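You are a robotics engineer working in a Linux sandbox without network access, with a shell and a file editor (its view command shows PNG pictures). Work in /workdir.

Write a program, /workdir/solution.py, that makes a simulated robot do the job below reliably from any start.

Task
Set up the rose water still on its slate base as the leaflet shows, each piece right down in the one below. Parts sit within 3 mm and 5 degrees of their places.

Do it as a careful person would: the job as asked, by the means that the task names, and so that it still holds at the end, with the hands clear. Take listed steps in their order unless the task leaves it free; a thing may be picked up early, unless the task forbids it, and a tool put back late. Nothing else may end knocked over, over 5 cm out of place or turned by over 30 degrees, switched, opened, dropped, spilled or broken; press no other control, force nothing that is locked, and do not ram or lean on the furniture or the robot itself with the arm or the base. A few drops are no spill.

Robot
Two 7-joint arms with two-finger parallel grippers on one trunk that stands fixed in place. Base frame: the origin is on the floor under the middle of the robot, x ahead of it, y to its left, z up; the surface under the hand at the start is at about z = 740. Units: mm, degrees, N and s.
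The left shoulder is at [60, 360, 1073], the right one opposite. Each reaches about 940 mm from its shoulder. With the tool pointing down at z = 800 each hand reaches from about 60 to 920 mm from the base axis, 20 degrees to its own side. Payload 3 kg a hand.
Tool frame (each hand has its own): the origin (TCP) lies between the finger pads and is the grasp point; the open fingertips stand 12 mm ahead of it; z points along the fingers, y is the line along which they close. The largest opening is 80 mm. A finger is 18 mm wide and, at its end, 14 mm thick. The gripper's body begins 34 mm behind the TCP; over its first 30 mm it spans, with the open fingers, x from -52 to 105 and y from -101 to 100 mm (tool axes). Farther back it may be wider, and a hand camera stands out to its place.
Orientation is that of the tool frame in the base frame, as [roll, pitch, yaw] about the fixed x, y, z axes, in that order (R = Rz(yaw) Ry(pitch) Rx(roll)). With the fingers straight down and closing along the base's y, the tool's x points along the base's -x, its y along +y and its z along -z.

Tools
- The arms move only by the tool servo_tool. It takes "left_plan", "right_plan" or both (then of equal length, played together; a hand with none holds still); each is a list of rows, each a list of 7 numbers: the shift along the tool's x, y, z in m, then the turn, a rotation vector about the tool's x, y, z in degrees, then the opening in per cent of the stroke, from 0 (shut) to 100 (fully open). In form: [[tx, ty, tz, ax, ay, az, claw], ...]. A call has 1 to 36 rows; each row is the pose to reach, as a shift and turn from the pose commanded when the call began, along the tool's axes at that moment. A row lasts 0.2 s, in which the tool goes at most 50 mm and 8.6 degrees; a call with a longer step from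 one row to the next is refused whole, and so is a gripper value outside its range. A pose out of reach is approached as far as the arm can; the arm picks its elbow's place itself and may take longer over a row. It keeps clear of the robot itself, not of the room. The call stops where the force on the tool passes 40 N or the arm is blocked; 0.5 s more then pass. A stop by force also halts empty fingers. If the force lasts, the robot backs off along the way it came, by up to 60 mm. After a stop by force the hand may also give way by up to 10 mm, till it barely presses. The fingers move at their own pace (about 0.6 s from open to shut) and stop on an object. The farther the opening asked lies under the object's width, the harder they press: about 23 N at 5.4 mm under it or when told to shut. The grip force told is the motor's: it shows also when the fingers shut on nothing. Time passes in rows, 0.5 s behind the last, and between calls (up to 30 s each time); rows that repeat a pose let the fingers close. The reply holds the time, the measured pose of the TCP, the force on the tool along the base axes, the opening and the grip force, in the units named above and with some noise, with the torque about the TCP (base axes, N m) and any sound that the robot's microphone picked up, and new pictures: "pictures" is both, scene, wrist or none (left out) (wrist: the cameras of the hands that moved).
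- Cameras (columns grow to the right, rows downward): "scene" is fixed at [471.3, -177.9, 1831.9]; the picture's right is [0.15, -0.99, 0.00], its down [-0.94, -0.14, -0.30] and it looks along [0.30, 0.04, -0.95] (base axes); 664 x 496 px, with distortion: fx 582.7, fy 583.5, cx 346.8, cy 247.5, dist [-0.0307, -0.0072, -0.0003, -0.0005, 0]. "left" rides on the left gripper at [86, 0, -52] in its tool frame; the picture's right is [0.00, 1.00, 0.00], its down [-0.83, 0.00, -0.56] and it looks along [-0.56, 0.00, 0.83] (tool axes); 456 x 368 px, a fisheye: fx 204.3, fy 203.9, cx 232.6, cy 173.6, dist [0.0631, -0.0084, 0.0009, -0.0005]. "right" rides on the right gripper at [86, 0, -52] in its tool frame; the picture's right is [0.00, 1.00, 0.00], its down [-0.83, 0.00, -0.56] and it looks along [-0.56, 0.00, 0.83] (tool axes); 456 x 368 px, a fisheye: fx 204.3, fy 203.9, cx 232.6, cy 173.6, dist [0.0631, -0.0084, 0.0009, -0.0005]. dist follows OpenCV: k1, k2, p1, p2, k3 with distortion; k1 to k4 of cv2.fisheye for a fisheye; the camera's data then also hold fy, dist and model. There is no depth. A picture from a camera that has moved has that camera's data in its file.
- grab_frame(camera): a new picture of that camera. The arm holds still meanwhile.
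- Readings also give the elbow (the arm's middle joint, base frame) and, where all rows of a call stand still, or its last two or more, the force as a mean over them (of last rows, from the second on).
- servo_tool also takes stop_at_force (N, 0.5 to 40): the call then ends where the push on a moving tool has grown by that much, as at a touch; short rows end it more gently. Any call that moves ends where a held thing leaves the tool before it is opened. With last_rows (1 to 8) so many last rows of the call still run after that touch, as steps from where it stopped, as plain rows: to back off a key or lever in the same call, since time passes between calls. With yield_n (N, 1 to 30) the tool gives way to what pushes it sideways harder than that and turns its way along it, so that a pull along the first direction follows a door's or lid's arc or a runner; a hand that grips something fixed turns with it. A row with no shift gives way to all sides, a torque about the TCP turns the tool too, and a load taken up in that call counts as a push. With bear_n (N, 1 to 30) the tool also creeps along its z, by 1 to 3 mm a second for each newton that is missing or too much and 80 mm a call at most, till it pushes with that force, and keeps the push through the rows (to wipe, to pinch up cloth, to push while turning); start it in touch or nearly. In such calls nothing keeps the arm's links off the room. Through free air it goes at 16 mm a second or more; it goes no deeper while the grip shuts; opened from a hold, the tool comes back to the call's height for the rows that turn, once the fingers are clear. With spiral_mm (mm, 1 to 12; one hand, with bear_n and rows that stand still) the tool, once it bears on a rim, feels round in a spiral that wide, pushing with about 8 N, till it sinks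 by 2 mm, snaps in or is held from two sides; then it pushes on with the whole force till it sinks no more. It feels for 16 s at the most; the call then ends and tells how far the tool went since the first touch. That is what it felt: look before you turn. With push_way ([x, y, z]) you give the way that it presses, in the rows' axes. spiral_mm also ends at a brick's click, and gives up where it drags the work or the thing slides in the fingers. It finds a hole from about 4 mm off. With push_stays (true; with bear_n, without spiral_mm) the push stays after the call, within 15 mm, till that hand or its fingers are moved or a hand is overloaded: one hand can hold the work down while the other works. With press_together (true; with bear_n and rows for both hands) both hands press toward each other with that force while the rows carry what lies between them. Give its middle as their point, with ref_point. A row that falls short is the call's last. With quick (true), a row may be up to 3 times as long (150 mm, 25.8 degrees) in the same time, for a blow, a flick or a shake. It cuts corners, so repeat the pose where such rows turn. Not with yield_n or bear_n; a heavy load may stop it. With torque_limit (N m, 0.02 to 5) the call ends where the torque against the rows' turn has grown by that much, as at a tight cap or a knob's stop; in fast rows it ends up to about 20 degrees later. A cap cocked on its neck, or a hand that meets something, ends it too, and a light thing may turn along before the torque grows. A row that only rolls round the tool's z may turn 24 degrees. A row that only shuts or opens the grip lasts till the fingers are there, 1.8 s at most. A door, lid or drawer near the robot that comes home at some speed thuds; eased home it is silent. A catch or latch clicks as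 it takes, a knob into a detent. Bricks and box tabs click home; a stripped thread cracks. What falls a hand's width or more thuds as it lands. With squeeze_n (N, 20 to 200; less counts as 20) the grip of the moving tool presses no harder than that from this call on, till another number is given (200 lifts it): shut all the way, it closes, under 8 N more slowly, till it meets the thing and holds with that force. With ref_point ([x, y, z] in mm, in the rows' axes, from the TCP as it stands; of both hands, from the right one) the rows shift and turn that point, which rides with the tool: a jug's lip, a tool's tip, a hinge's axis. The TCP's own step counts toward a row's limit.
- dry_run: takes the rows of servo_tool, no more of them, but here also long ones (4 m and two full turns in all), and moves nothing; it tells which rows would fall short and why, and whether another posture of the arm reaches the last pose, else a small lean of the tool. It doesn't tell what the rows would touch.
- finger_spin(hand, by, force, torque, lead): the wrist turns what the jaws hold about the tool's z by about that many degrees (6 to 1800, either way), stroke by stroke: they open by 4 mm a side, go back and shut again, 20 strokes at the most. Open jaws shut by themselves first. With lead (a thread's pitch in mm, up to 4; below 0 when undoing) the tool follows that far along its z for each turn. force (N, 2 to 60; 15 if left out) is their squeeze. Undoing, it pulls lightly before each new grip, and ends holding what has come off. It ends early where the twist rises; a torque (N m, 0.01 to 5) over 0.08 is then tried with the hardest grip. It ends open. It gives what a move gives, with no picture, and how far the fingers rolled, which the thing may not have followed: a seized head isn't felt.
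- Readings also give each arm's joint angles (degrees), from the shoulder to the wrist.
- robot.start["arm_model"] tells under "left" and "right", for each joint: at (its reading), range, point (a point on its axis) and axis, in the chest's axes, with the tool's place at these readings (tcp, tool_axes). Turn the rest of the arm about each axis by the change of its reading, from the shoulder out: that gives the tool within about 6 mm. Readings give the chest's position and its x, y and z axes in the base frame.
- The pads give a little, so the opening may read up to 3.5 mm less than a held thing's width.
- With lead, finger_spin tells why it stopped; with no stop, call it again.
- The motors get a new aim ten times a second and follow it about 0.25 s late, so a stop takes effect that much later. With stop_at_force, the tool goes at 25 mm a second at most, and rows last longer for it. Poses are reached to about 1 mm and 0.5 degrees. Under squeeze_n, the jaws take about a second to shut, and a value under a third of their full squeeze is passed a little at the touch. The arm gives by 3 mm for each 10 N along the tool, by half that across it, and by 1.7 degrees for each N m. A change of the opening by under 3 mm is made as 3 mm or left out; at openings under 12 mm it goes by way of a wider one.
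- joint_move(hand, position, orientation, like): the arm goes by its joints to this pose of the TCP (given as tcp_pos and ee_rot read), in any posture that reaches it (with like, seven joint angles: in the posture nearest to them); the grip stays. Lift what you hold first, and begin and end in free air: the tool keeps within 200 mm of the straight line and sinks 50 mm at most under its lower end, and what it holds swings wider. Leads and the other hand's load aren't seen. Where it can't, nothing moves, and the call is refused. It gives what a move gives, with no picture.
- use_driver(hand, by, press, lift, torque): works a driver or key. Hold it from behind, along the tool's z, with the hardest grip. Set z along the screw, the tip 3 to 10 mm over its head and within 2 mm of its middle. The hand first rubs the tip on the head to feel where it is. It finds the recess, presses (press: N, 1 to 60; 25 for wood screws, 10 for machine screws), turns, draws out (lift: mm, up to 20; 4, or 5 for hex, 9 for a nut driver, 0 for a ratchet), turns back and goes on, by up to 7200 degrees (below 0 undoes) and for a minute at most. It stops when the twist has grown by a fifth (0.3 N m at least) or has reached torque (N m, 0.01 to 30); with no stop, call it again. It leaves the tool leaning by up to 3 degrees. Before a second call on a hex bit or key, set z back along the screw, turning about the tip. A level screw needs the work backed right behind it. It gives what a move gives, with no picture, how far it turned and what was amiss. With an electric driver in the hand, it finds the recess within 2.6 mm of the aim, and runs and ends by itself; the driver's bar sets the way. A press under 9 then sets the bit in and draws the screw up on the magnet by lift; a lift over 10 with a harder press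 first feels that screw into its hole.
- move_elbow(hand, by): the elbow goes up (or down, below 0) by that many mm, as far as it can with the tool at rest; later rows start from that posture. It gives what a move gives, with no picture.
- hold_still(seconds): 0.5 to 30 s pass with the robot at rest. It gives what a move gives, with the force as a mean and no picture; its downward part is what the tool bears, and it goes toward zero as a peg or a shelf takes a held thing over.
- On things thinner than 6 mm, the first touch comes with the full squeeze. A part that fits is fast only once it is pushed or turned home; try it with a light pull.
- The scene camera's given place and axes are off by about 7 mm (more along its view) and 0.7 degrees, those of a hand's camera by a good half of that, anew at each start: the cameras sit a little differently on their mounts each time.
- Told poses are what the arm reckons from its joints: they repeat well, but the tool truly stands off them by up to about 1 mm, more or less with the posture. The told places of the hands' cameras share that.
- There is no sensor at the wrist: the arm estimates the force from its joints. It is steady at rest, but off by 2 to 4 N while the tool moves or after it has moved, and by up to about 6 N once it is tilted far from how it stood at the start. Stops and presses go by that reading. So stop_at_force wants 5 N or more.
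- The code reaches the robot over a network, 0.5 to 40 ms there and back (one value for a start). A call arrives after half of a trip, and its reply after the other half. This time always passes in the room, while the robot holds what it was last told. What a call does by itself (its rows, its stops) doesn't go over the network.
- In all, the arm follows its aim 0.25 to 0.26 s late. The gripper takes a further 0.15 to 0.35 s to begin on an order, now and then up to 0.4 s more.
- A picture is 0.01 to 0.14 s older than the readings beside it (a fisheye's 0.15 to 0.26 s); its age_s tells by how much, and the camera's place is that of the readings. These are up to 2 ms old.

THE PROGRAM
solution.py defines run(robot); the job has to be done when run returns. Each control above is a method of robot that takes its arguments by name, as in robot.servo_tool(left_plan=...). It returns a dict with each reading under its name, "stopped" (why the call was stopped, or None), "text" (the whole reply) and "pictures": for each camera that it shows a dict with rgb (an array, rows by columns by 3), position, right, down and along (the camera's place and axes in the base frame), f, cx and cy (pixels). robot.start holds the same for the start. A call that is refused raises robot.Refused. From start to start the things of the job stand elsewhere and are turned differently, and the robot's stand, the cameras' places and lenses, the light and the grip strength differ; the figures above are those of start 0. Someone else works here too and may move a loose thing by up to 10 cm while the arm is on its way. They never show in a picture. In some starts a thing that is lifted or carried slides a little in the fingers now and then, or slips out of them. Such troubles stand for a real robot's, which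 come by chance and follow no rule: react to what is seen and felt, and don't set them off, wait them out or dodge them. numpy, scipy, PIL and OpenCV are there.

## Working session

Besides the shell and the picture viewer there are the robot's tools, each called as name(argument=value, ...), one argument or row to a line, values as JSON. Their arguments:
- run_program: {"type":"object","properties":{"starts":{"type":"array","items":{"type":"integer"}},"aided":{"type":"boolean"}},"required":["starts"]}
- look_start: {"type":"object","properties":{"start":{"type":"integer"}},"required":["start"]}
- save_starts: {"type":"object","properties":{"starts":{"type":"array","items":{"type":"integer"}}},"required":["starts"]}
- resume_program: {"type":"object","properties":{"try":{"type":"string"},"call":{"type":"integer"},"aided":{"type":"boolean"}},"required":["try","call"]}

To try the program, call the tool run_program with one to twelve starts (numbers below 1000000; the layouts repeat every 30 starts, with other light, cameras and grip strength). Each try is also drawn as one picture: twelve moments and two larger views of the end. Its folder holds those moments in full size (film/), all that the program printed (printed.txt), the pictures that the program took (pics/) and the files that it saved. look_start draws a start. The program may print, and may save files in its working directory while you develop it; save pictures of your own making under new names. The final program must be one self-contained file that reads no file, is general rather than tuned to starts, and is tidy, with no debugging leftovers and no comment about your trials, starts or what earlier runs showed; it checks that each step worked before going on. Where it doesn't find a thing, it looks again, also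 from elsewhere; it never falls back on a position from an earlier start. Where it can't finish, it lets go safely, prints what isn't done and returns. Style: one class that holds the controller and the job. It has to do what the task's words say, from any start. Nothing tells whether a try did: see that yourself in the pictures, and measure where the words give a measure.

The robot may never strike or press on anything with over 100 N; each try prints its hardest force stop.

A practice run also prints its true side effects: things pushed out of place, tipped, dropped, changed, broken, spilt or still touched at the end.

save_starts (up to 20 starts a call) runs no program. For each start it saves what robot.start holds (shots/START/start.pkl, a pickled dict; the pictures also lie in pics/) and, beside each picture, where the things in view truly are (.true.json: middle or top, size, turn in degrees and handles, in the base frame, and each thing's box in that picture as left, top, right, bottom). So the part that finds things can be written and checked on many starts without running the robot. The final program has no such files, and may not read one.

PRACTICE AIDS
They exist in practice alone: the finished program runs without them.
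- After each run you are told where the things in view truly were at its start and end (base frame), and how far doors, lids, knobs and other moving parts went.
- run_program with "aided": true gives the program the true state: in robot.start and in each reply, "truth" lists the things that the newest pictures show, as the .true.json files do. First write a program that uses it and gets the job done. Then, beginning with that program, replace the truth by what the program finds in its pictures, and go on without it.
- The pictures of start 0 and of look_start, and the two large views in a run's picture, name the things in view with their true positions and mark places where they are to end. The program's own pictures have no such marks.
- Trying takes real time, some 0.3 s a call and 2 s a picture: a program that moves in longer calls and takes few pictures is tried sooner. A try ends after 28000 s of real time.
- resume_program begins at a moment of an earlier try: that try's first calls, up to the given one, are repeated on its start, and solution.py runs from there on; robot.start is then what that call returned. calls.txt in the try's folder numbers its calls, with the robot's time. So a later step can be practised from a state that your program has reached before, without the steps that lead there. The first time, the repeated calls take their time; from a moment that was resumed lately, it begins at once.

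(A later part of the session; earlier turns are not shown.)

```bash
cd /workdir && cmp solution.py dev/final_037.py && echo same && wc -l src/* solution.py && ls runs | tail -12 && diff -rq src dev/src_037 && echo srcsame
```

```text
same
   273 src/0head.py
    28 src/1init.py
   506 src/2see.py
   483 src/3plan.py
   125 src/4move.py
   563 src/5job.py
     4 src/9run.py
  1963 solution.py
  3945 total
037_start161
037_start162
037_start163
037_start164
038_start12
038_start15
038_start2
038_start21
038_start24
038_start27
038_start6
038_start9
srcsame
```

```bash
cd /workdir && cat src/0head* src/1init*
```

```text
"""Sets up the rose water still on its slate base.

Things are found by colour in several hand-camera pictures and then measured by
fitting their outlines. Lengths are in mm, angles in degrees, in the base frame.
"""
from contextlib import contextmanager, suppress
from itertools import product
from types import SimpleNamespace as Record

import cv2
import numpy as np
from scipy import ndimage
from scipy.optimize import differential_evolution
from scipy.spatial.transform import Rotation, Slerp

TABLE, TABLE_FRONT = 740.0, 532.0
UNSEEN_RIGHT = -575.0  # The arms keep left of this y till the table's right end has been seen.
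UP = np.array([0.0, 0.0, 1.0])
HANDS = {'left': 1, 'right': -1}
OTHER_HAND = {'left': 'right', 'right': 'left'}

# Shapes in their own frame, with the origin under the middle of the foot.
#   rims: visible circles (r, z); walls: outlines (r, z) that show as silhouettes;
#   solid: opaque sections (r, z); boxes: (x0, x1, y0, y1, z0, z1); tube: centre line (x, z);
#   rings: (colour, weight, r, z) and marks: (colour, weight, xs, ys, z) are colour probes.
SHAPES = {
    'tea light': dict(
        rims=[(19, 0), (19, 16)], walls=[[(19, 0), (19, 16)]],
        solid=[[(0, 0), (19, 0), (19, 16), (0, 16)]],
        rings=[('white', 1, 12, 16), ('white', -1, 30, 16)]),
    'stove sleeve': dict(
        rims=[(29, 0), (29, 45), (26, 45), (26, 0)], walls=[[(29, 0), (29, 45)]],
        solid=[[(26, 0), (29, 0), (29, 45), (26, 45)]],
        rings=[('dark', .5, 25, 40), ('dark', .5, 25, 16), ('dark', -1, 44, 24)]),
    'boiler': dict(
        rims=[(24.6, 0), (29.5, 92), (26.3, 92), (29.5, 72)],
        walls=[[(29.5, 72), (29.5, 92)], [(24.6, 0), (24.6, 6)],
               [(33, 8), (40, 17), (44.3, 28), (45.4, 39), (44, 50), (39.4, 61), (31, 71)]],
        solid=[[(0, 0), (24.6, 0), (24.6, 6), (30, 6), (33, 8), (40, 17), (44.3, 28), (45.4, 39),
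                (44, 50), (39.4, 61), (29.5, 72), (29.5, 92), (26.3, 92), (26.3, 10), (0, 10)]],
        rings=[('copper', .6, 39, 40), ('copper', .4, 25, 88), ('copper', -1, 62, 40)]),
    'petal column': dict(
        rims=[(25.5, 0), (29.5, 10), (29.5, 17.5), (29.5, 42.5), (29.5, 56), (26.3, 56), (26.3, 42.5)],
        walls=[[(25.5, 0), (25.5, 10)], [(29.5, 10), (29.5, 17.5)], [(29.5, 42.5), (29.5, 56)]],
        solid=[[(0, 0), (25.5, 0), (25.5, 10), (29.5, 10), (29.5, 17.5), (23, 17.5), (23, 36), (0, 36)],
               [(26.3, 42.5), (29.5, 42.5), (29.5, 56), (26.3, 56)]],
        rings=[('red', .6, 12, 32), ('copper', .3, 27, 48), ('copper', .3, 24, 16), ('copper', -1, 46, 32)]),
    'onion head': dict(
        rims=[(25.5, 0), (29.5, 10), (29.5, 22), (8.3, 60), (5.8, 60), (8.3, 46)],
        walls=[[(25.5, 0), (25.5, 10)], [(29.5, 10), (29.5, 22)], [(8.3, 46), (8.3, 60)],
               [(29.3, 22), (28.2, 27), (25.2, 32), (19.4, 37.6), (13.6, 42), (8.5, 46)]],
        solid=[[(0, 0), (25.5, 0), (25.5, 10), (29.5, 10), (29.5, 22), (28.2, 27), (25.2, 32),
                (19.4, 37.6), (8.3, 46), (8.3, 60), (5.8, 60), (5.8, 46), (0, 46)]],
        rings=[('copper', .9, 22, 16), ('brass', .3, 4, 56), ('red', -.5, 12, 32), ('copper', -1, 42, 16)]),
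    'bottle': dict(
        rims=[(27.2, 15), (27.2, 47.5), (13.4, 85)],
        walls=[[(27, 0), (27, 52), (24, 60), (13, 68)], [(12.3, 68), (12.3, 82)]],
        solid=[[(26, 15), (27.2, 15), (27.2, 47.5), (26, 47.5)]],
        rings=[('grey', .6, 18, 16), ('grey', .4, 20, 40), ('dark', -.5, 20, 32), ('grey', -1, 44, 24)]),
    'coil cooler': dict(
        rims=[(8.5, 0), (27, 14), (27, 22.5), (27, 84), (27, 91.4), (8.3, 105), (5.8, 105), (8.3, 91.4)],
        walls=[[(8.5, 0), (8.5, 14)], [(27, 14), (27, 22.5)], [(27, 84), (27, 91.4)],
               [(8.3, 91.4), (8.3, 105)]],
        solid=[[(0, 0), (8.5, 0), (8.5, 14), (27, 14), (27, 22.5), (0, 22.5)],
               [(0, 84), (27, 84), (27, 91.4), (8.3, 91.4), (8.3, 105), (5.8, 105), (5.8, 91.4), (0, 91.4)]],
        rings=[('copper', .7, 20, 88), ('copper', .3, 18, 24), ('brass', .3, 4, 104), ('copper', -1, 40, 88)]),
    'pipe': dict(
        tube=[(-60.3, 54), (-60.3, 85), (-58.3, 91.6), (-53.3, 94.7), (-46.3, 94.3), (53.7, 48.3),
              (58.8, 43), (60.3, 36), (60.3, 3)],
        marks=[('copper', 1, (-50,), (0,), 95), ('copper', 1, (-25,), (0,), 84), ('copper', 1, (0,), (0,), 72),
               ('copper', 1, (25,), (0,), 61), ('copper', 1, (50,), (0,), 49), ('copper', 1, (61,), (0,), 28),
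               ('copper', -2, (-40,), (-14, 14), 92), ('copper', -2, (0,), (-14, 14), 72),
               ('copper', -2, (50,), (-14, 14), 49)]),
    'pipe rest': dict(
        boxes=[(-78, 78, -25, 25, 0, 8), (-78, -44, -17, 17, 8, 75), (44, 78, -17, 17, 8, 24)]),
    'slate': dict(
        boxes=[(-124.6, 124.6, -64.6, 64.6, 2, 16)],
        marks=[('slate', 1, (-115, -95, -15, 15, 115), (-55, -40, 40, 55), 16),
               ('slate', -.5, (-110, -40, 40, 110), (-80, 80), 16), ('slate', -.5, (-140, 140), (-50, 0, 50), 16),
               ('brass', .2, (-77, -33), (0,), 20), ('brass', .2, (-55,), (-22, 22), 20),
               ('brass', .2, (35, 95), (0,), 24), ('brass', .2, (65,), (-30, 30), 24)]),
    'small ring': dict(
        rims=[(25.2, 5), (20.2, 4.7)], solid=[[(20.2, 0), (25.2, 0), (25.2, 4.7), (20.2, 4.7)]]),
    'large ring': dict(
        rims=[(31.8, 11.8), (27.7, 11.1)], solid=[[(27.7, 0), (31.8, 0), (31.8, 11.1), (27.7, 11.1)]]),
    'cooler block': dict(
        boxes=[(-37.5, 37.5, -37.5, 37.5, 0, 26)], rims=[(10, 26)],
        rings=[('shade', 1, 4, 24), ('shade', -1, 20, 24), ('grey', -1, 20, 24), ('copper', -1, 20, 24)]),
    'leaflet': dict(
        sheet=(420, 135, 265),
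        marks=[('white', 1, range(-200, 201, 50), (4,), 8), ('white', .5, (-200, 200), (24,), 48),
               ('white', -1, range(-200, 201, 50), (-14,), 0), ('white', -.5, (-226, 226), (12,), 24)]),
    'glass dome': dict(
        walls=[[(48, 0), (48, 105), (42, 128), (26, 143), (10, 148), (10, 165)]], rims=[(48, 0)],
        rings=[('brass', 1, 4, 160), ('brass', -1, 24, 160)]),
    'rose': dict(
        walls=[[(42, 0), (42, 30), (25, 32), (25, 92)]],
        rings=[('red', 1, 8, 72), ('red', -1, 36, 72), ('copper', -1, 36, 48)]),
}
TUBE_RADIUS = 3.8
PIPE_IN_REST, COOLER_IN_BLOCK = 12.0, 10.0

# The leaflet's order. For each part: the piece that it goes into, the height of its foot over that
# piece's foot, and how deep it goes in.
PARTS = {name: Record(seat=seat, rise=rise, depth=depth) for name, seat, rise, depth in [
    ('tea light', 'small ring', 0, 5), ('stove sleeve', 'small ring', 0, 5), ('boiler', 'stove sleeve', 37, 8),
    ('petal column', 'boiler', 82, 10), ('onion head', 'petal column', 46, 10), ('bottle', 'large ring', 0, 12),
    ('coil cooler', 'bottle', 68.7, 14), ('pipe', 'coil cooler', 91.5, 13.5)]}
STACKS = (tuple(PARTS)[:5], tuple(PARTS)[5:])

# Heights and widths at which a thing is gripped, the surest first; further ones for a thing that has fallen or is
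# hemmed in; the hardest squeeze for it in N.
GRIPS = {name: Record(usual=usual, further=further, squeeze=squeeze) for name, usual, further, squeeze in [
    ('tea light', [(18.5, 38)], [(8, 38)], 20),
    ('stove sleeve', [(23, 58), (32, 58)], [(42, 58), (13, 58)], 30),
    ('boiler', [(85.5, 59)], [(91, 59)], 35),
    ('petal column', [(33, 59), (50, 59)], [(16, 59)], 30),
    ('onion head', [(59, 17)], [(17, 59)], 30),
    ('bottle', [(54, 54)], [(34, 54), (78, 26)], 30),
    ('coil cooler', [(75, 54), (87, 54)], [(52, 54), (102, 17), (22, 54)], 30),
    ('pipe', [], [], 45),
    ('large ring', [(14.5, 63)], [], 45)]}
# For each part: the tilt from which it settles upright when let go, those in which it lies on the table, and those
# in which it may come to rest against other things.
TILTS = {name: Record(settling=settling, lying=lying, resting=lying + propped) for name, settling, lying, propped in [
    ('tea light', 35, (90,), (15,)),
    ('stove sleeve', 26, (90,), (15,)),
    ('boiler', 10, (105,), (20, 35, 50, 65, 80, 92)),
    ('petal column', 20, (90,), (15, 75, 105)),
    ('onion head', 37, (122,), (15, 68, 90, 108)),
    ('bottle', 14, (90,), (15, 75, 105)),
    ('coil cooler', 0, (90,), (37, 75, 105)),
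    ('pipe', 0, (90, -90), ())]}
RINGS = {'small ring': (-55.3, 0, 16), 'large ring': (65.2, 0, 16)}

# Places on the pipe for the fingers, each with the way that the tube runs there.
PIPE_SLOPE, LONG_LEG, SHORT_LEG = (np.array(place) for place in [
    [(-2, 0, 69), (.908, 0, -.418)], [(60.3, 0, 20), (0, 0, -1)], [(-60.3, 0, 68), (0, 0, -1)]])
HANDOVER = np.array([620.0, 0.0, 1030.0])

FINGER_PLAY, CORNER_OVERLAP, EMPTY_HEIGHT, CARRY_CLEARANCE = 14.0, 4.5, 130.0, 22.0
RELAY_COST = 4.0
MOST_ATTEMPTS, MOST_FRUITLESS = 20, 7
USUAL_LEAN, STEEPEST, MOST_SIDEWAYS, MOST_ROLL = 45.0, 63.0, 44.0, 21.0
SURVEY = [(640, 380), (770, 320), (750, 70), (640, 150)]
PARK = {'left': (430, 510, 1090), 'right': (450, -370, 1090)}
FAINT_MATCH, GOOD_MATCH, SURE_MATCH = .25, .38, .47
FINDING_ORDER = ('boiler', 'coil cooler', 'onion head', 'rose', 'petal column', 'pipe', 'stove sleeve', 'tea light',
                 'bottle', 'glass dome', 'cooler block')
ORNAMENTS = {'rose', 'glass dome'}

# Offsets along and across the camera's view at which a part that does not go in is tried.
NUDGES = [(0, 0), (0, 0), (-1.4, 0), (1.4, 0), (0, 1.2), (0, -1.2), (-2.8, 0), (2.8, 0),
          (-1.8, 1.6), (-1.8, -1.6), (1.8, 1.6), (1.8, -1.6)]

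# The hand behind the fingers, as boxes in the tool frame.
HAND_BOXES = [(-22, 22, -102, 102, -55, -34), (-32, 32, -102, 102, -105, -55), (-53, -30, -17, 17, -80, -34),
              (72, 106, -15, 15, -78, -40), (30, 72, -6, 6, -90, -56), (-46, 46, -88, 46, -150, -100),
              (-45, 45, -45, 45, -250, -150)]
UPPER_ARM, FOREARM, WRIST_OFFSET, HAND_LENGTH = 326.6, 392.8, 88.0, 207.0

# Grid of the obstacles' height map: first cell, spacing, cells along x and y.
MAP_ORIGIN, MAP_STEP, MAP_SIZE = np.array([450.0, -850.0]), 2.0, (380, 850)

# Grid of the colour search: first cell, spacing, cells along x and y.
GRID_ORIGIN, GRID_STEP, GRID_SIZE = np.array([500.0, -680.0]), 4.0, (160, 350)

# Standard deviations of a fit: shifts along, then turns about the three axes.
STANDING = (20, 20, 0, 0, 0, 0)
TURNED = (20, 20, 0, 0, 0, 10)
FIXED = (0, 0, 0, 0, 0, 0)
LOOSE = (20, 20, 10, 5, 5, 2)
LYING = (20, 20, 2, 3, 3, 10)
MOUNT = (5, 5, 5, .5, .5, .5)
MOUNT_PLACE = (3, 3, 3, 0, 0, 0)
MOUNT_SIDE = (3, 0, 0, 0, 0, 0)
GRIPPED = (.2, .5, .2, .3, .1, .5)
IN_HAND = (2, .5, 3, .5, 1.5, .5)


def turn(axis, angle):
    return Rotation.from_euler(axis, angle, degrees=True).as_matrix()


def spin(vector):
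    return Rotation.from_rotvec(vector, degrees=True).as_matrix()


def tool_axes(yaw, lean=0.0):
    """Fingers down and leaning toward the yaw; the camera is on the side away from it."""
    return turn('z', yaw) @ turn('y', -lean) @ np.diag([-1.0, 1.0, -1.0])


def angle_between(a, b):
    return np.degrees(Rotation.from_matrix(a.T @ b).magnitude())


def unit(v):
    return v / (np.linalg.norm(v, axis=-1, keepdims=True) + 1e-9)


def ramp(x, low, high):
    return np.clip((x - low) / (high - low), 0, 1)


def circle(r, z, count):
    a = np.linspace(0, 2 * np.pi, count, endpoint=False)
    return np.c_[r * np.cos(a), r * np.sin(a), np.full(count, z)]


def along(line, step):
    """Evenly spread points and their directions on a polyline."""
    points, ways = [], []
    for a, b in zip(np.array(line[:-1], float), np.array(line[1:], float)):
        count = max(1, int(round(np.linalg.norm(b - a) / step)))
        points.append(a + (b - a) * ((np.arange(count) + .5) / count)[:, None])
        ways.append(np.tile(unit(b - a), (count, 1)))
    return np.vstack(points), np.vstack(ways)


def box_skin(box, step):
    axes = [np.linspace(a, b, int(np.ceil((b - a) / step)) + 1) for a, b in zip(box[::2], box[1::2])]
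    points = np.stack(np.meshgrid(*axes), -1).reshape(-1, 3)
    return points[(np.isclose(points, box[::2]) | np.isclose(points, box[1::2])).any(1)]


def seats_of(name):
    return ('onion head', 'coil cooler') if name == 'pipe' else (PARTS[name].seat,)


def least_match(name):
    """The share of a part's edges that must show; those of the black sleeve are faint on the slate."""
    return {'stove sleeve': FAINT_MATCH, 'pipe': SURE_MATCH}.get(name, GOOD_MATCH)


def tilt_of(R):
    """The angle between a frame's z and the vertical."""
    return np.degrees(np.arccos(np.clip(R[..., 2, 2], -1, 1)))


def bearing(way):
    return np.degrees(np.arctan2(way[..., 1], way[..., 0]))


def is_upright(thing):
    return thing.shape.round and tilt_of(thing.R) < 1


def has_fallen(thing):
    return tilt_of(thing.R) > 20


def carried(tool, before, after):
    """The tool pose that stands to a thing after a move as the given one did before it."""
    swing = after.R @ before.R.T
    return after.p + swing @ (tool[0] - before.p), swing @ tool[1]


def backed_off(tool):
    """The tool pose from which the open fingers slide down round a thing, along their pads."""
    p, R = tool
    return p + 25 * unit(UP - R[2, 1] * R[:, 1]), R


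def cheapest(plans):
    return min(filter(None, plans), key=lambda plan: plan.cost, default=None)


def sample(image, uv, mode=cv2.INTER_LINEAR):
    uv = np.ascontiguousarray(uv, np.float32)
    return cv2.remap(image, uv, None, mode, borderMode=cv2.BORDER_REPLICATE)


class Setback(Exception):
    """A step did not go as planned; the table has to be looked at again."""


class Moved(Setback):
    """A thing has left its place or the fingers."""


class StillBuilder:
    """Finds the parts, plans each transfer for either hand, carries it out and checks it."""

    def __init__(self, robot):
        self.robot, self.reading = robot, robot.start
        self.shapes = {name: self.build_shape(**spec) for name, spec in SHAPES.items()}
        self.part_grasps = {name: self.pipe_grasps() if name == 'pipe' else self.round_grasps(name) for name in GRIPS}
        self.hand_skin = np.vstack([box_skin(box, 11 if box[5] > -60 else 18) for box in HAND_BOXES])
        self.ball_skin = np.vstack([circle(58 * np.sin(a), -58 * np.cos(a), int(20 * np.sin(a)) + 1)
                                    for a in np.linspace(0, np.pi / 2, 6)])
        chest = np.array(self.reading['chest position'])
        self.shoulder = {hand: chest + self.reading['arm_model'][hand]['point'][0] for hand in HANDS}
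        self.mount = {hand: np.zeros(6) for hand in HANDS}
        self.opening = {hand: 80.0 for hand in HANDS}
        self.table_end = UNSEEN_RIGHT
        self.calibrated = self.slate_shifted = False
        self.things, self.seated, self.pressed_home, self.misses = {}, set(), [], []
        self.held = self.origin = None
        self.last_places, self.failed_holds = {}, {hand: [] for hand in HANDS}
```

```bash
cd /workdir && cat -n src/2see.py | sed -n 1,260p
```

```text
     1	    # ---------------------------------------------------------------- shapes
     2	
     3	    @staticmethod
     4	    def build_shape(rims=(), walls=(), solid=(), boxes=(), tube=None, sheet=None, rings=(), marks=()):
     5	        """Turns an entry of SHAPES into edge points, skin points and colour probes."""
     6	        creases, ways, skin, flanks = [np.zeros((0, 3))], [np.zeros((0, 3))], [], [np.zeros((0, 4))]
     7	        for r, z in rims:
     8	            creases.append(circle(r, z, max(20, int(2.5 * r))))
     9	            ways.append(unit(np.cross(UP, creases[-1])))
    10	            skin += [circle(q, z, int(2 * q) + 1) for q in np.arange(r, 0, -3)]
    11	        for wall in walls:
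    12	            points, way = along(wall, 2.5)
    13	            flanks.append(np.c_[points, way[:, 1], -way[:, 0]])
    14	            skin += [circle(r, z, int(2 * r) + 1) for r, z in points]
    15	        lines = []
    16	        for x0, x1, y0, y1, z0, z1 in boxes:
    17	            corners = [(x0, y0), (x1, y0), (x1, y1), (x0, y1), (x0, y0)]
    18	            lines += [[(*c, z) for c in corners] for z in (z0, z1)]
    19	            lines += [[(*c, z0), (*c, z1)] for c in corners[:4]]
    20	            skin.append(box_skin((x0, x1, y0, y1, z0, z1), 3))
    21	        if sheet:
    22	            w, back, high = sheet[0] / 2, *sheet[1:]
    23	            lines.append([(-w, back, high), (-w, 0, 0), (w, 0, 0), (w, back, high)])
    24	            skin += [along([(x, 0, 0), (x, back, high)], 5)[0] for x in np.arange(-w, w + 1, 3)]
    25	        for line in lines:
    26	            points, way = along(line, 5)
    27	            creases.append(points)
    28	            ways.append(way)
    29	        if tube:
    30	            tube = along([(x, 0, z) for x, z in tube], 2)
    31	            skin += [tube[0] + TUBE_RADIUS * s * axis for axis in np.eye(3) for s in (-1, 1)]
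    32	        section = np.zeros((4 * 130, 4 * 60), np.uint8)
    33	        for outline in solid:
    34	            cv2.fillPoly(section, [np.int32(np.round(4 * np.array(outline)))], 1)
    35	        section = ndimage.binary_erosion(np.pad(section, ((0, 0), (4, 0)), 'edge'), np.ones((5, 5)))[:, 4:]
    36	        probes = [(colour, weight, circle(r, z, 8)) for colour, weight, r, z in rings]
    37	        probes += [(colour, weight, np.array([(x, y, z) for x in xs for y in ys], float))
    38	                   for colour, weight, xs, ys, z in marks]
    39	        skin = np.vstack(skin)
    40	        middle = (skin.min(0) + skin.max(0)) / 2
    41	        return Record(creases=np.vstack(creases), ways=np.vstack(ways), flanks=np.vstack(flanks), tube=tube,
    42	                      section=section if solid else None, boxes=np.array(boxes, float), probes=probes,
    43	                      skin=skin, middle=middle, size=np.linalg.norm(skin - middle, axis=1).max(),
    44	                      radius=np.hypot(skin[:, 0], skin[:, 1]).max(), height=skin[:, 2].max(),
    45	                      round=not (len(boxes) or tube or sheet))
    46	
    47	    def thing(self, name, p, R=np.eye(3)):
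    48	        return Record(name=name, shape=self.shapes[name], p=np.array(p, float), R=R, match=0.0, seen=0)
    49	
    50	    def copy(self, thing):
    51	        return self.thing(thing.name, thing.p, thing.R)
    52	
    53	    @staticmethod
    54	    def centre(thing):
    55	        return thing.p + thing.R @ thing.shape.middle
    56	
    57	    @staticmethod
    58	    def screened(thing, points, eye):
    59	        """Tells for each point whether the thing stands between it and the eye."""
    60	        shape, hidden = thing.shape, np.zeros(len(points), bool)
    61	        if shape.section is None and not len(shape.boxes):
    62	            return hidden
    63	        start = (points - thing.p) @ thing.R
    64	        way = unit((eye - points) @ thing.R)
    65	        nearest = ((shape.middle - start) * way).sum(1)
    66	        miss = np.linalg.norm(start + way * nearest[:, None] - shape.middle, axis=1)
    67	        near = (miss < shape.size) & (nearest > -shape.size)
    68	        start, way, nearest = start[near], way[near], nearest[near]
    69	        hit = np.zeros(len(start), bool)
    70	        for box in shape.boxes:
    71	            ends = np.stack([box[::2] + .3 - start, box[1::2] - .3 - start]) / (way + 1e-9)
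    72	            hit |= np.maximum(ends.min(0).max(1), 0) < ends.max(0).min(1)
    73	        if shape.section is not None:
    74	            t = np.maximum(nearest - shape.size, 1)[:, None] + np.arange(0, 2 * shape.size, 1.0)
    75	            q = start[:, None] + way[:, None] * t[..., None]
    76	            r, z = np.int32(4 * np.hypot(q[..., 0], q[..., 1]) + .5), np.int32(4 * q[..., 2] + .5)
    77	            hit |= shape.section[np.clip(z, 0, 519), np.minimum(r, 239)].any(1)
    78	        hidden[near] = hit
    79	        return hidden
    80	
    81	    @staticmethod
    82	    def contour(thing, eye):
    83	        """Points and directions of the edges that the thing would show to the eye if it were clear."""
    84	        shape = thing.shape
    85	        local = (eye - thing.p) @ thing.R
    86	        points, ways = [shape.creases], [shape.ways]
    87	        r, z, out, up = shape.flanks.T
    88	        cosine = (r - up * (local[2] - z) / out) / max(np.hypot(*local[:2]), 1e-6)
    89	        r, z, out, up, cosine = (v[np.abs(cosine) < 1] for v in (r, z, out, up, cosine))
    90	        for side in (-1, 1):
    91	            a = np.arctan2(local[1], local[0]) + side * np.arccos(cosine)
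    92	            points.append(np.c_[r * np.cos(a), r * np.sin(a), z])
    93	            ways.append(unit(np.cross(np.c_[out * np.cos(a), out * np.sin(a), up], points[-1] - local)))
    94	        if shape.tube:
    95	            centres, tangents = shape.tube[0] - local, shape.tube[1]
    96	            across = unit(np.cross(tangents, centres))
    97	            normals = np.vstack([c * across + s * np.cross(unit(centres), across) for c, s, _ in circle(1, 0, 16)])
    98	            rays = np.tile(centres, (16, 1)) + TUBE_RADIUS * normals
    99	            outer = ((centres ** 2).sum(1) - (unit(rays) @ centres.T) ** 2).min(1) > (TUBE_RADIUS - .1) ** 2
   100	            points.append(rays[outer] + local)
   101	            ways.append(unit(np.cross(normals, rays))[outer])
   102	        return np.vstack(points) @ thing.R.T + thing.p, np.vstack(ways) @ thing.R.T
   103	
   104	    # ---------------------------------------------------------------- pictures
   105	
   106	    def make_view(self, hand, picture, tool, gap):
   107	        tone = cv2.GaussianBlur(picture['rgb'].astype(np.float32), (0, 0), .7)
   108	        gx, gy = (cv2.Sobel(tone, cv2.CV_32F, *d, scale=1 / 8) for d in ((1, 0), (0, 1)))
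   109	        scale = 4 + .06 * cv2.GaussianBlur(tone.mean(2), (0, 0), 2)
   110	        tensor = np.dstack([(gx * gx).sum(2), (gx * gy).sum(2), (gy * gy).sum(2)]) / scale[..., None] ** 2
   111	        u, _, vt = np.linalg.svd(np.array([picture[k] for k in ('right', 'down', 'along')], float).T)
   112	        return Record(hand=hand, picture=picture, tool=tool, gap=gap, tone=tone, scale=scale, tensor=tensor,
   113	                      p=np.array(picture['position'], float), R=u @ vt, mount=self.mount[hand], colours=None)
   114	
   115	    @staticmethod
   116	    def camera(view):
   117	        return view.p + view.R @ view.mount[:3], view.R @ spin(view.mount[3:])
   118	
   119	    def project(self, view, points):
   120	        eye, axes = self.camera(view)
   121	        q = (points - eye) @ axes
   122	        r = np.hypot(q[..., 0], q[..., 1]) + 1e-9
   123	        angle = np.arctan2(r, q[..., 2])
   124	        picture, square = view.picture, angle * angle
   125	        k = picture['dist']
   126	        scale = angle * (1 + square * (k[0] + square * (k[1] + square * (k[2] + square * k[3])))) / r
   127	        return np.stack([q[..., 0] * scale * picture['f'] + picture['cx'],
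   128	                         q[..., 1] * scale * picture['fy'] + picture['cy']], -1)
   129	
   130	    def in_sight(self, view, points, uv):
   131	        """Tells which points lie in the picture and not behind the camera's own hand."""
   132	        rows, columns = view.scale.shape
   133	        u, v = uv[..., 0], uv[..., 1]
   134	        seen = (u > 4) & (u < columns - 5) & (v > 4) & (v < rows - 5)
   135	        seen &= np.hypot(u - view.picture['cx'], v - view.picture['cy']) < 222
   136	        p, R = view.tool
   137	        eye = (self.camera(view)[0] - p) @ R
   138	        ray = (points - p) @ R - eye
   139	        back = np.maximum(-ray[..., 0], 1e-6)
   140	        seen &= ray[..., 2] > .38 * back
   141	        for x in (-11, 11):
   142	            t = (eye[0] - x) / back
   143	            y, z = np.abs(eye[1] + ray[..., 1] * t) - view.gap / 2, eye[2] + ray[..., 2] * t
   144	            seen &= ~((t < 1.15) & (z < 15) & (y > -2.5) & (y < 31 - 13 * ramp(z, -25, 0)))
   145	        return seen
   146	
   147	    def edges(self, view, thing, others):
   148	        """The thing's visible edges: their points, places in the picture and normals there."""
   149	        eye = self.camera(view)[0]
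   150	        points, ways = self.contour(thing, eye)
   151	        keep = self.in_sight(view, points, self.project(view, points))
   152	        for screen in [thing] + [o for o in others if o is not thing]:
   153	            keep[keep] = ~self.screened(screen, points[keep], eye)
   154	        points, ways = points[keep], ways[keep]
   155	        uv = self.project(view, points)
   156	        way = unit(self.project(view, points + .2 * ways) - uv)
   157	        return points, uv, np.c_[way[:, 1], -way[:, 0]]
   158	
   159	    @staticmethod
   160	    def nearest_edge(view, uv, normal, reach):
   161	        """Offset in pixels to the likeliest edge along each normal, and a weight for it."""
   162	        steps = np.arange(-reach - 1, reach + 1.01, .5)
   163	        line = uv[:, None] + steps[:, None] * normal[:, None]
   164	        side = np.c_[-normal[:, 1], normal[:, 0]][:, None]
   165	        profile = sum(sample(view.tone, line + k * side, cv2.INTER_CUBIC) for k in (-1, 0, 1)) / 3
   166	        slope = np.linalg.norm(profile[:, 2:] - profile[:, :-2], axis=2) / sample(view.scale, uv[:, None])
   167	        a, b, c, steps = slope[:, :-2], slope[:, 1:-1], slope[:, 2:], steps[2:-2]
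   168	        merit = np.where((b >= a) & (b > c), b / (b + 1) * np.exp(-.5 * (steps / (.6 * reach)) ** 2), 0)
   169	        best = np.arange(len(uv)), merit.argmax(1)
   170	        a, b, c, found = a[best], b[best], c[best], merit[best] > 0
   171	        offset = steps[best[1]] + .25 * (a - c) / np.minimum(a - 2 * b + c, -1e-6)
   172	        return offset * found, b * b / (b * b + .6) * found
   173	
   174	    # ---------------------------------------------------------------- measuring
   175	
   176	    def slide(self, views, thing, others, span, step, axes=np.eye(3)[:2]):
   177	        """Shifts the thing within a span to where its edges lie best on those of the pictures."""
   178	        line = np.arange(-span, span + 1e-6, step)
   179	        shifts = np.stack(np.meshgrid(*[line] * len(axes)), -1).reshape(-1, len(axes)) @ axes
   180	        merit = np.zeros(len(shifts))
   181	        for view in views:
   182	            points, uv, normal = (a[::2] for a in self.edges(view, thing, others))
   183	            if len(points):
   184	                flow = np.stack([self.project(view, points + e) - uv for e in np.eye(3)])
   185	                xx, xy, yy = np.moveaxis(sample(view.tensor, uv + np.tensordot(shifts, flow, 1)), -1, 0)
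   186	                across = xx * normal[:, 0] ** 2 + 2 * xy * normal.prod(1) + yy * normal[:, 1] ** 2
   187	                slope = np.sqrt(np.maximum(across - 2 * (xx + yy - across), 0))
   188	                merit += (slope / (slope + 1)).sum(1)
   189	        merit *= 1 - .1 * (shifts ** 2).sum(1) / span ** 2
   190	        if merit.any():
   191	            thing.p = thing.p + shifts[merit.argmax()]
   192	
   193	    def fit(self, views, things, others, slack=STANDING, reaches=(3, 3, 2, 2), frame=None, mount=None,
   194	            mount_slack=MOUNT):
   195	        """Fits poses to the pictures' edges, and with them a camera's mount if one is given.
   196	
   197	        The slack counts along the axes of frame and about its origin, else about each thing's own.
   198	        Leaves in thing.match the share of its edges that were found, in thing.seen their number.
   199	        """
   200	        spread = np.r_[np.tile(slack, len(things)), () if mount is None else mount_slack]
   201	        stiffness = 10 / np.maximum(spread, 1e-4) ** 2
   202	        total = np.zeros(len(spread))
   203	        for reach in reaches:
   204	            rows, offsets, weights = [], [], []
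   205	            for i, thing in enumerate(things):
   206	                pivot, axes = frame or (thing.p, np.eye(3))
   207	                thing.seen, found = 0, 0.0
   208	                for view in views:
   209	                    points, uv, normal = self.edges(view, thing, others)
   210	                    if len(points) < 4:
   211	                        continue
   212	                    offset, weight = self.nearest_edge(view, uv, normal, reach)
   213	                    flow = np.stack([((self.project(view, points + .01 * e) - uv) * normal).sum(1) / .01
   214	                                     for e in np.eye(3)], 1)
   215	                    row = np.zeros((len(points), len(spread)))
   216	                    row[:, 6 * i:6 * i + 6] = np.c_[flow @ axes, np.radians(np.cross(points - pivot, flow)) @ axes]
   217	                    if view.mount is mount:
   218	                        eye, lens = self.camera(view)
   219	                        row[:, -6:] = -np.c_[flow @ lens, np.radians(np.cross(points - eye, flow)) @ lens]
   220	                    rows.append(row)
   221	                    offsets.append(offset)
   222	                    weights.append(weight)
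   223	                    thing.seen += len(points)
   224	                    found += (weight / (1 + offset ** 4)).sum()
   225	                thing.match = found / max(thing.seen, 20)
   226	            if not rows:
   227	                return
   228	            rows, offsets, weights = np.vstack(rows), np.concatenate(offsets), np.concatenate(weights)
   229	            change = np.zeros(len(spread))
   230	            for _ in range(5):
   231	                w = weights / (1 + ((offsets - rows @ change) / (.3 * reach)) ** 2)
   232	                change = np.linalg.solve(rows.T @ (rows * w[:, None]) + np.diag(stiffness),
   233	                                         rows.T @ (w * offsets) - stiffness * total)
   234	            total += change
   235	            for i, thing in enumerate(things):
   236	                pivot, axes = frame or (thing.p, np.eye(3))
   237	                rotation = spin(axes @ change[6 * i + 3:6 * i + 6])
   238	                thing.p = pivot + rotation @ (thing.p - pivot) + axes @ change[6 * i:6 * i + 3]
   239	                thing.R = rotation @ thing.R
   240	            if mount is not None:
   241	                mount += change[-6:]
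   242	
   243	    def settle(self, views, thing, others, span):
   244	        """Measures a thing that rests at a known height, from a rough place."""
   245	        self.slide(views, thing, others, span, span / 12)
   246	        slack = TURNED if not thing.shape.round else STANDING if is_upright(thing) else LYING
   247	        self.fit(views, [thing], others, slack, (4, 3, 2, 2))
   248	
   249	    def best_pose(self, views, trials, others, span, axes=np.eye(3)[:2], slack=LOOSE):
   250	        """Measures a thing that may be anyhow, from several guesses."""
   251	        for trial in trials:
   252	            self.slide(views, trial, others, span, min(2, span / 6), axes)
   253	            self.fit(views, [trial], others, slack, (5, 4, 3, 2, 2))
   254	        return max(trials, key=lambda t: t.match)
   255	
   256	    def trace_pipe(self, views, guess, span, frame=None, ground=None):
   257	        """Lays the pipe's centre line along the copper streak in the pictures, within a span about a guess.
   258	
   259	        The span counts as a fit's slack does. With a height map as its ground, the pipe has to rest on that;
   260	        without one, it stays at the guess unless the pictures speak against it.
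```

```bash
cd /workdir && cat -n src/2see.py | sed -n 261,506p
```

```text
   261	        """
   262	        (pivot, axes), depths = frame or (self.centre(guess), np.eye(3)), []
   263	        line = guess.p + guess.shape.tube[0][1::2] @ guess.R.T - pivot
   264	        for view in views:
   265	            copper = np.uint8(ndimage.binary_fill_holes(self.colour_maps(view)['copper'] > .5))
   266	            inside, outside = (cv2.distanceTransform(mask, cv2.DIST_L2, 5) for mask in (copper, 1 - copper))
   267	            depths.append(np.dstack([inside - outside, ndimage.maximum_filter(inside, 11)]) / view.picture['f'])
   268	
   269	        def misfit(changes):
   270	            points = pivot + (axes @ changes[:3]).T[:, None] + line @ spin(-(axes @ changes[3:]).T)
   271	            total = .0005 * np.abs(changes).sum(0)
   272	            if ground is not None:
   273	                lift = points[..., 2] - TUBE_RADIUS - ground[self.map_cells(points)]
   274	                total = .5 * ramp(lift, 0, -4).mean(1) + .05 * ramp(lift.mean(1), 0, 8)
   275	            for view, depth in zip(views, depths):
   276	                uv = self.project(view, points)
   277	                inset, girth = np.moveaxis(sample(depth, uv), -1, 0) * np.linalg.norm(points - view.p, axis=-1)
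   278	                miss = np.maximum(1 - 4 / np.maximum(4 + TUBE_RADIUS - inset, 4), .55 * ramp(girth - TUBE_RADIUS, 2, 4))
   279	                total += np.where(self.in_sight(view, points, uv), miss, .55).mean(1) / len(views)
   280	            return total
   281	
   282	        best = differential_evolution(misfit, [(-s, s) for s in span], x0=np.zeros(6), maxiter=80, popsize=20, tol=0,
   283	                                      recombination=.9, seed=0, polish=False, updating='deferred', vectorized=True)
   284	        swing = spin(axes @ best.x[3:])
   285	        pipe = self.thing('pipe', pivot + axes @ best.x[:3] + swing @ (guess.p - pivot), swing @ guess.R)
   286	        pipe.match = .8 - best.fun
   287	        return pipe
   288	
   289	    def trace_held_pipe(self, views):
   290	        """The held pipe as the pictures show it; it can slide through the fingers and roll in them."""
   291	        pipe, (p, R) = self.copy(self.held.part), self.pose(self.held.hand)
   292	        points, ways = (values @ pipe.R.T for values in pipe.shape.tube)
   293	        k = np.linalg.norm(points + pipe.p - p, axis=1).argmin()
   294	        pipe.p += R[:, 1] * ((p - pipe.p - points[k]) @ R[:, 1])
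   295	        aside = unit(np.cross(ways[k], R[:, 1]))
   296	        frame = pipe.p + points[k], np.c_[ways[k], np.cross(aside, ways[k]), aside]
   297	        return self.trace_pipe(views, pipe, (15, 1.5, 10, 25, 25, 6), frame)
   298	
   299	    def pipe_pose(self, views, guess, others):
   300	        """Measures the pipe in its own plane, widely around the guess."""
   301	        middle, trials = self.centre(guess), []
   302	        for tilt in (0, 6, -6, 12, -12, 20, -20):
   303	            R = guess.R @ turn('y', tilt)
   304	            trials.append(self.thing('pipe', middle - R @ guess.shape.middle, R))
   305	        return self.best_pose(views, trials, others, 36, guess.R.T[::2])
   306	
   307	    def best_views(self, views, thing, count=3):
   308	        """The nearest views that have the thing in sight."""
   309	        points = thing.shape.skin[::40] @ thing.R.T + thing.p
   310	        sight = [self.in_sight(v, points, self.project(v, points)).mean() for v in views]
   311	        cost = [np.linalg.norm(v.p - self.centre(thing)) / (s + .01) for v, s in zip(views, sight)]
   312	        return [views[i] for i in np.argsort(cost)[:count] if sight[i] > .3]
   313	
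   314	    # ---------------------------------------------------------------- finding
   315	
   316	    def colour_maps(self, view):
   317	        """How well each pixel suits each colour class, with the table's wood as the reference."""
   318	        if view.colours is None:
   319	            log = np.log(view.tone + 6)
   320	            traits = np.dstack([log[..., 0] - log[..., 1], log[..., 1] - log[..., 2], log.mean(2)])
   321	            x, y = np.meshgrid(np.arange(540, 900, 10.), np.arange(-560, 700, 10.))
   322	            table = np.c_[x.ravel(), y.ravel(), np.full(x.size, TABLE)]
   323	            uv = self.project(view, table)
   324	            wood = sample(traits, uv[self.in_sight(view, table, uv)][None])[0]
   325	            wood = wood[wood[:, 2] > np.percentile(wood[:, 2], 35)]
   326	            warm, yellow, light = np.moveaxis(traits - np.median(wood, 0), -1, 0)
   327	            grey = ramp(warm + yellow + .2 * np.minimum(light, 0), -.07, -.2) * ramp(warm, .2, .1)
   328	            view.colours = dict(
   329	                copper=ramp(warm, .15, .3), red=ramp(warm - yellow, .5, 1.0), grey=grey,
   330	                brass=ramp(yellow - warm, .08, .25) * ramp(yellow, .05, .2),
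   331	                white=grey * ramp(light, -.5, -.1), slate=grey * ramp(light, -.2, -.45),
   332	                dark=ramp(light, -.9, -1.4) * ramp(warm, .3, .15), shade=ramp(light, -.4, -1.0))
   333	        return view.colours
   334	
   335	    def colour_layers(self, views):
   336	        """A function that gives a colour's mean over the views on the grid at a height."""
   337	        layers = {}
   338	        cells = np.stack(np.meshgrid(*map(np.arange, GRID_SIZE), indexing='ij'), -1) * GRID_STEP + GRID_ORIGIN
   339	
   340	        def layer(colour, z):
   341	            level = int(round((z - TABLE) / 8))
   342	            if level not in layers:
   343	                points = np.dstack([cells, np.full(GRID_SIZE, TABLE + 8 * level)])
   344	                sums, total = {}, .05
   345	                for view in views:
   346	                    uv = self.project(view, points)
   347	                    near = ramp(np.linalg.norm(points - view.p, axis=-1), 700, 350)
   348	                    weight = np.float32(self.in_sight(view, points, uv) * near)
   349	                    total = total + weight
   350	                    for name, image in self.colour_maps(view).items():
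   351	                        sums[name] = sums.get(name, 0) + weight * sample(image, uv)
   352	                layers[level] = {name: np.pad(value / total, 60) for name, value in sums.items()}
   353	            return layers[level][colour]
   354	        return layer
   355	
   356	    def candidates(self, layer, name, stances, count, probes=None):
   357	        """The likeliest poses of a thing by colour. A stance is a height and an orientation."""
   358	        probes = probes or self.shapes[name].probes
   359	        best, choice = np.zeros(GRID_SIZE, np.float32), np.zeros(GRID_SIZE, int)
   360	        for k, (z, R) in enumerate(stances):
   361	            merit = np.zeros_like(best)
   362	            for colour, weight, points in probes:
   363	                for x, y, height in points @ R.T:
   364	                    i, j = 60 + int(round(x / GRID_STEP)), 60 + int(round(y / GRID_STEP))
   365	                    merit += weight / len(points) * layer(colour, z + height)[i:i + GRID_SIZE[0], j:j + GRID_SIZE[1]]
   366	            choice[merit > best] = k
   367	            best = np.maximum(best, merit)
   368	        best /= sum(weight for _, weight, _ in probes if weight > 0)
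   369	        peaks = np.argwhere((best == ndimage.maximum_filter(best, 15)) & (best > .1))
   370	        things = []
   371	        for i, j in sorted(peaks, key=lambda cell: -best[tuple(cell)])[:count]:
   372	            z, R = stances[choice[i, j]]
   373	            things.append(self.thing(name, (*(GRID_ORIGIN + GRID_STEP * np.array([i, j])), z), R))
   374	            things[-1].colour = best[i, j]
   375	        return things
   376	
   377	    @staticmethod
   378	    def find_table_end(layer):
   379	        """The y at which the table's wood gives way to the wall on the right."""
   380	        grey = layer('grey', TABLE)[60 + 15:60 + 85, 60:60 + GRID_SIZE[1]].mean(0)
   381	        y = GRID_ORIGIN[1] + GRID_STEP * np.arange(GRID_SIZE[1])
   382	        return max(y[(grey > .6) & (y < -480)], default=y[0])
   383	
   384	    @staticmethod
   385	    def stances(name):
   386	        """Heights and orientations in which a thing may stand on the table."""
   387	        if name == 'leaflet':
   388	            return [(TABLE, turn('z', a)) for a in range(-130, -50, 3)]
   389	        if name in ('slate', 'pipe'):
   390	            return [(TABLE + PIPE_IN_REST * (name == 'pipe'), turn('z', a)) for a in range(0, 360, 5)]
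   391	        return [(TABLE + z, np.eye(3)) for z in ((0, COOLER_IN_BLOCK) if name == 'coil cooler' else (0,))]
   392	
   393	    def is_free(self, thing, others):
   394	        """Tells whether a thing can stand there, given the others."""
   395	        middle = self.centre(thing)
   396	        if middle[0] < TABLE_FRONT or middle[1] < self.table_end + 20:
   397	            return False
   398	        if thing.name in PARTS and (middle[0] > 1010 or middle[1] > 620):
   399	            return False
   400	        for other in others:
   401	            x, y, _ = (middle - other.p) @ other.R
   402	            if other.name == 'leaflet':
   403	                taken = abs(x) < 225 and y > -10
   404	            elif len(other.shape.boxes):
   405	                x0, x1, y0, y1 = other.shape.boxes[0, :4] + (-10, 10, -10, 10)
   406	                taken = x0 < x < x1 and y0 < y < y1 and thing.p[2] < TABLE + 5
   407	            else:
   408	                taken = (other.shape.round and (other.name not in RINGS or thing.p[2] < TABLE + 5)
   409	                         and np.linalg.norm(middle - self.centre(other)) < other.shape.radius + 25)
   410	            if taken:
   411	                return False
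   412	        return True
   413	
   414	    def trust(self, thing, views):
   415	        """A factor under 1 for a find that one view alone shows, or that a closer look did not bear out."""
   416	        misses = sum(miss.name == thing.name and np.linalg.norm(self.centre(miss) - self.centre(thing)) < 30
   417	                     for miss in self.misses)
   418	        return .85 ** misses * (1 if len(views) > 1 else .6)
   419	
   420	    def search(self, views, layer, name, others, stances=None, keep=1):
   421	        """The best few places of a thing, by colour and then by outline."""
   422	        found = [c for c in self.candidates(layer, name, stances or self.stances(name), 60)
   423	                 if self.is_free(c, others)][:5]
   424	        for i, thing in enumerate(found):
   425	            near, trials = self.best_views(views, thing), [thing]
   426	            if name == 'cooler block':
   427	                trials = [self.thing(name, thing.p, turn('z', a)) for a in range(0, 90, 15)]
   428	            elif name == 'coil cooler' and not stances:
   429	                trials = [self.thing(name, (*thing.p[:2], z), R) for z, R in self.stances(name)]
   430	            for trial in trials:
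   431	                self.settle(near, trial, others, 9)
   432	            found[i] = max(trials, key=lambda t: t.match)
   433	            found[i].colour = thing.colour
   434	            found[i].match *= self.trust(found[i], near)
   435	        return sorted(found, key=lambda t: -t.match * t.colour)[:keep]
   436	
   437	    def laid(self, name, middle, R, heights=None):
   438	        """The part so turned, with its middle over a point, let down on the table or on a height map."""
   439	        part = self.thing(name, np.r_[middle[:2], 0] - R @ self.shapes[name].middle, R)
   440	        points = part.shape.skin @ R.T + part.p
   441	        part.p[2] += ((TABLE if heights is None else heights[self.map_cells(points)]) - points[:, 2]).max()
   442	        return part
   443	
   444	    def brass_end_up(self, views, cooler):
   445	        """Turns the cooler's pose end for end if its brass spout shows at the foot; the outline cannot tell."""
   446	        ends, lead = cooler.p + np.outer((3, cooler.shape.height - 3), cooler.R[:, 2]), 0
   447	        for view in views:
   448	            eye, uv, colours = self.camera(view)[0], self.project(view, ends), self.colour_maps(view)
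   449	            seen = self.in_sight(view, ends, uv) & ~self.screened(cooler, ends + 13 * unit(eye - ends), eye)
   450	            lead += (sample(colours['brass'] - colours['copper'], uv[None])[0] * seen) @ (-1, 1)
   451	        self.note('brass %.2f' % lead)
   452	        if lead < 0:
   453	            cooler.p, cooler.R = cooler.p + cooler.shape.height * cooler.R[:, 2], cooler.R @ turn('x', 180)
   454	
   455	    def rough_places(self, guesses, others, about, count=3):
   456	        """The first few guesses that lie apart from each other, in free places, and near the given place if any."""
   457	        chosen = []
   458	        for guess in guesses:
   459	            middle = self.centre(guess)
   460	            if (middle[0] < 930 and self.is_free(guess, others)
   461	                    and (about is None or np.linalg.norm((middle - about)[:2]) < 130)
   462	                    and all(np.linalg.norm(middle - self.centre(other)) > 50 for other in chosen)):
   463	                chosen.append(guess)
   464	        return chosen[:count]
   465	
   466	    def search_fallen(self, views, layer, name, others, about=None):
   467	        """Likely poses of a part that may have fallen anyhow, on the whole table or about a place."""
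   468	        if name == 'pipe':
   469	            return self.search_fallen_pipe(views, layer, others, about)
   470	        ways = [np.eye(3)] + [turn('z', yaw) @ turn('y', tilt) for tilt in TILTS[name].resting
   471	                              for yaw in np.arange(0, 360, 12 / np.sin(np.radians(tilt)))]
   472	        stances = [(self.laid(name, UP, R).p[2] + lift, R) for R in ways[::2] for lift in (0, 16)]
   473	        heights = self.height_map([t for t in others if t.name in ('slate', 'cooler block', 'tea light', *RINGS)])
   474	        found = []
   475	        for guess in self.rough_places(self.candidates(layer, name, stances, 60), others, about):
   476	            near = self.best_views(views, guess)
   477	            trials = [self.laid(name, self.centre(guess), R, heights) for R in ways]
   478	            for trial in trials:
   479	                self.slide(near, trial, others, 20, 2.5)
   480	                self.fit(near, [trial], others, LYING, (5, 3))
   481	            found.append(self.best_pose(near, sorted(trials, key=lambda t: -t.match)[:8], others, 6))
   482	            found[-1].match *= self.trust(found[-1], near)
   483	            if name == 'coil cooler' and has_fallen(found[-1]):
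   484	                self.brass_end_up(near, found[-1])
   485	            if found[-1].match > SURE_MATCH + .08:
   486	                break
   487	        return found
   488	
   489	    def search_fallen_pipe(self, views, layer, others, about):
   490	        """Likely poses of the pipe, lying flat, propped up or back in its rest."""
   491	        points, ways = (values[3::8] for values in self.shapes['pipe'].tube)
   492	        beside = 13 * np.cross(ways, (0, 1, 0))
   493	        probes = [('copper', 1, points), ('copper', -.5, points + beside), ('copper', -.5, points - beside)]
   494	        turns = [turn('z', yaw) @ turn('x', tilt) for yaw in range(0, 360, 10) for tilt in range(-120, 121, 30)]
   495	        stances = [(self.laid('pipe', UP, R).p[2] + lift, R) for R in turns for lift in (0, 12, 26)]
   496	        guesses = self.rough_places(self.candidates(layer, 'pipe', stances, 60, probes), [], about, 8)
   497	        guesses += [self.thing('pipe', t.p + PIPE_IN_REST * UP, t.R) for t in others if t.name == 'pipe rest']
   498	        ground, found = self.height_map([self.things['slate']]), []
   499	        for guess in guesses:
   500	            near = self.best_views(views, guess)
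   501	            for _ in range(2 if near else 0):
   502	                guess = self.trace_pipe(near, guess, (30,) * 6, ground=ground)
   503	                guess.match *= self.trust(guess, near)
   504	                found.append(guess)
   505	        return found
   506	
```

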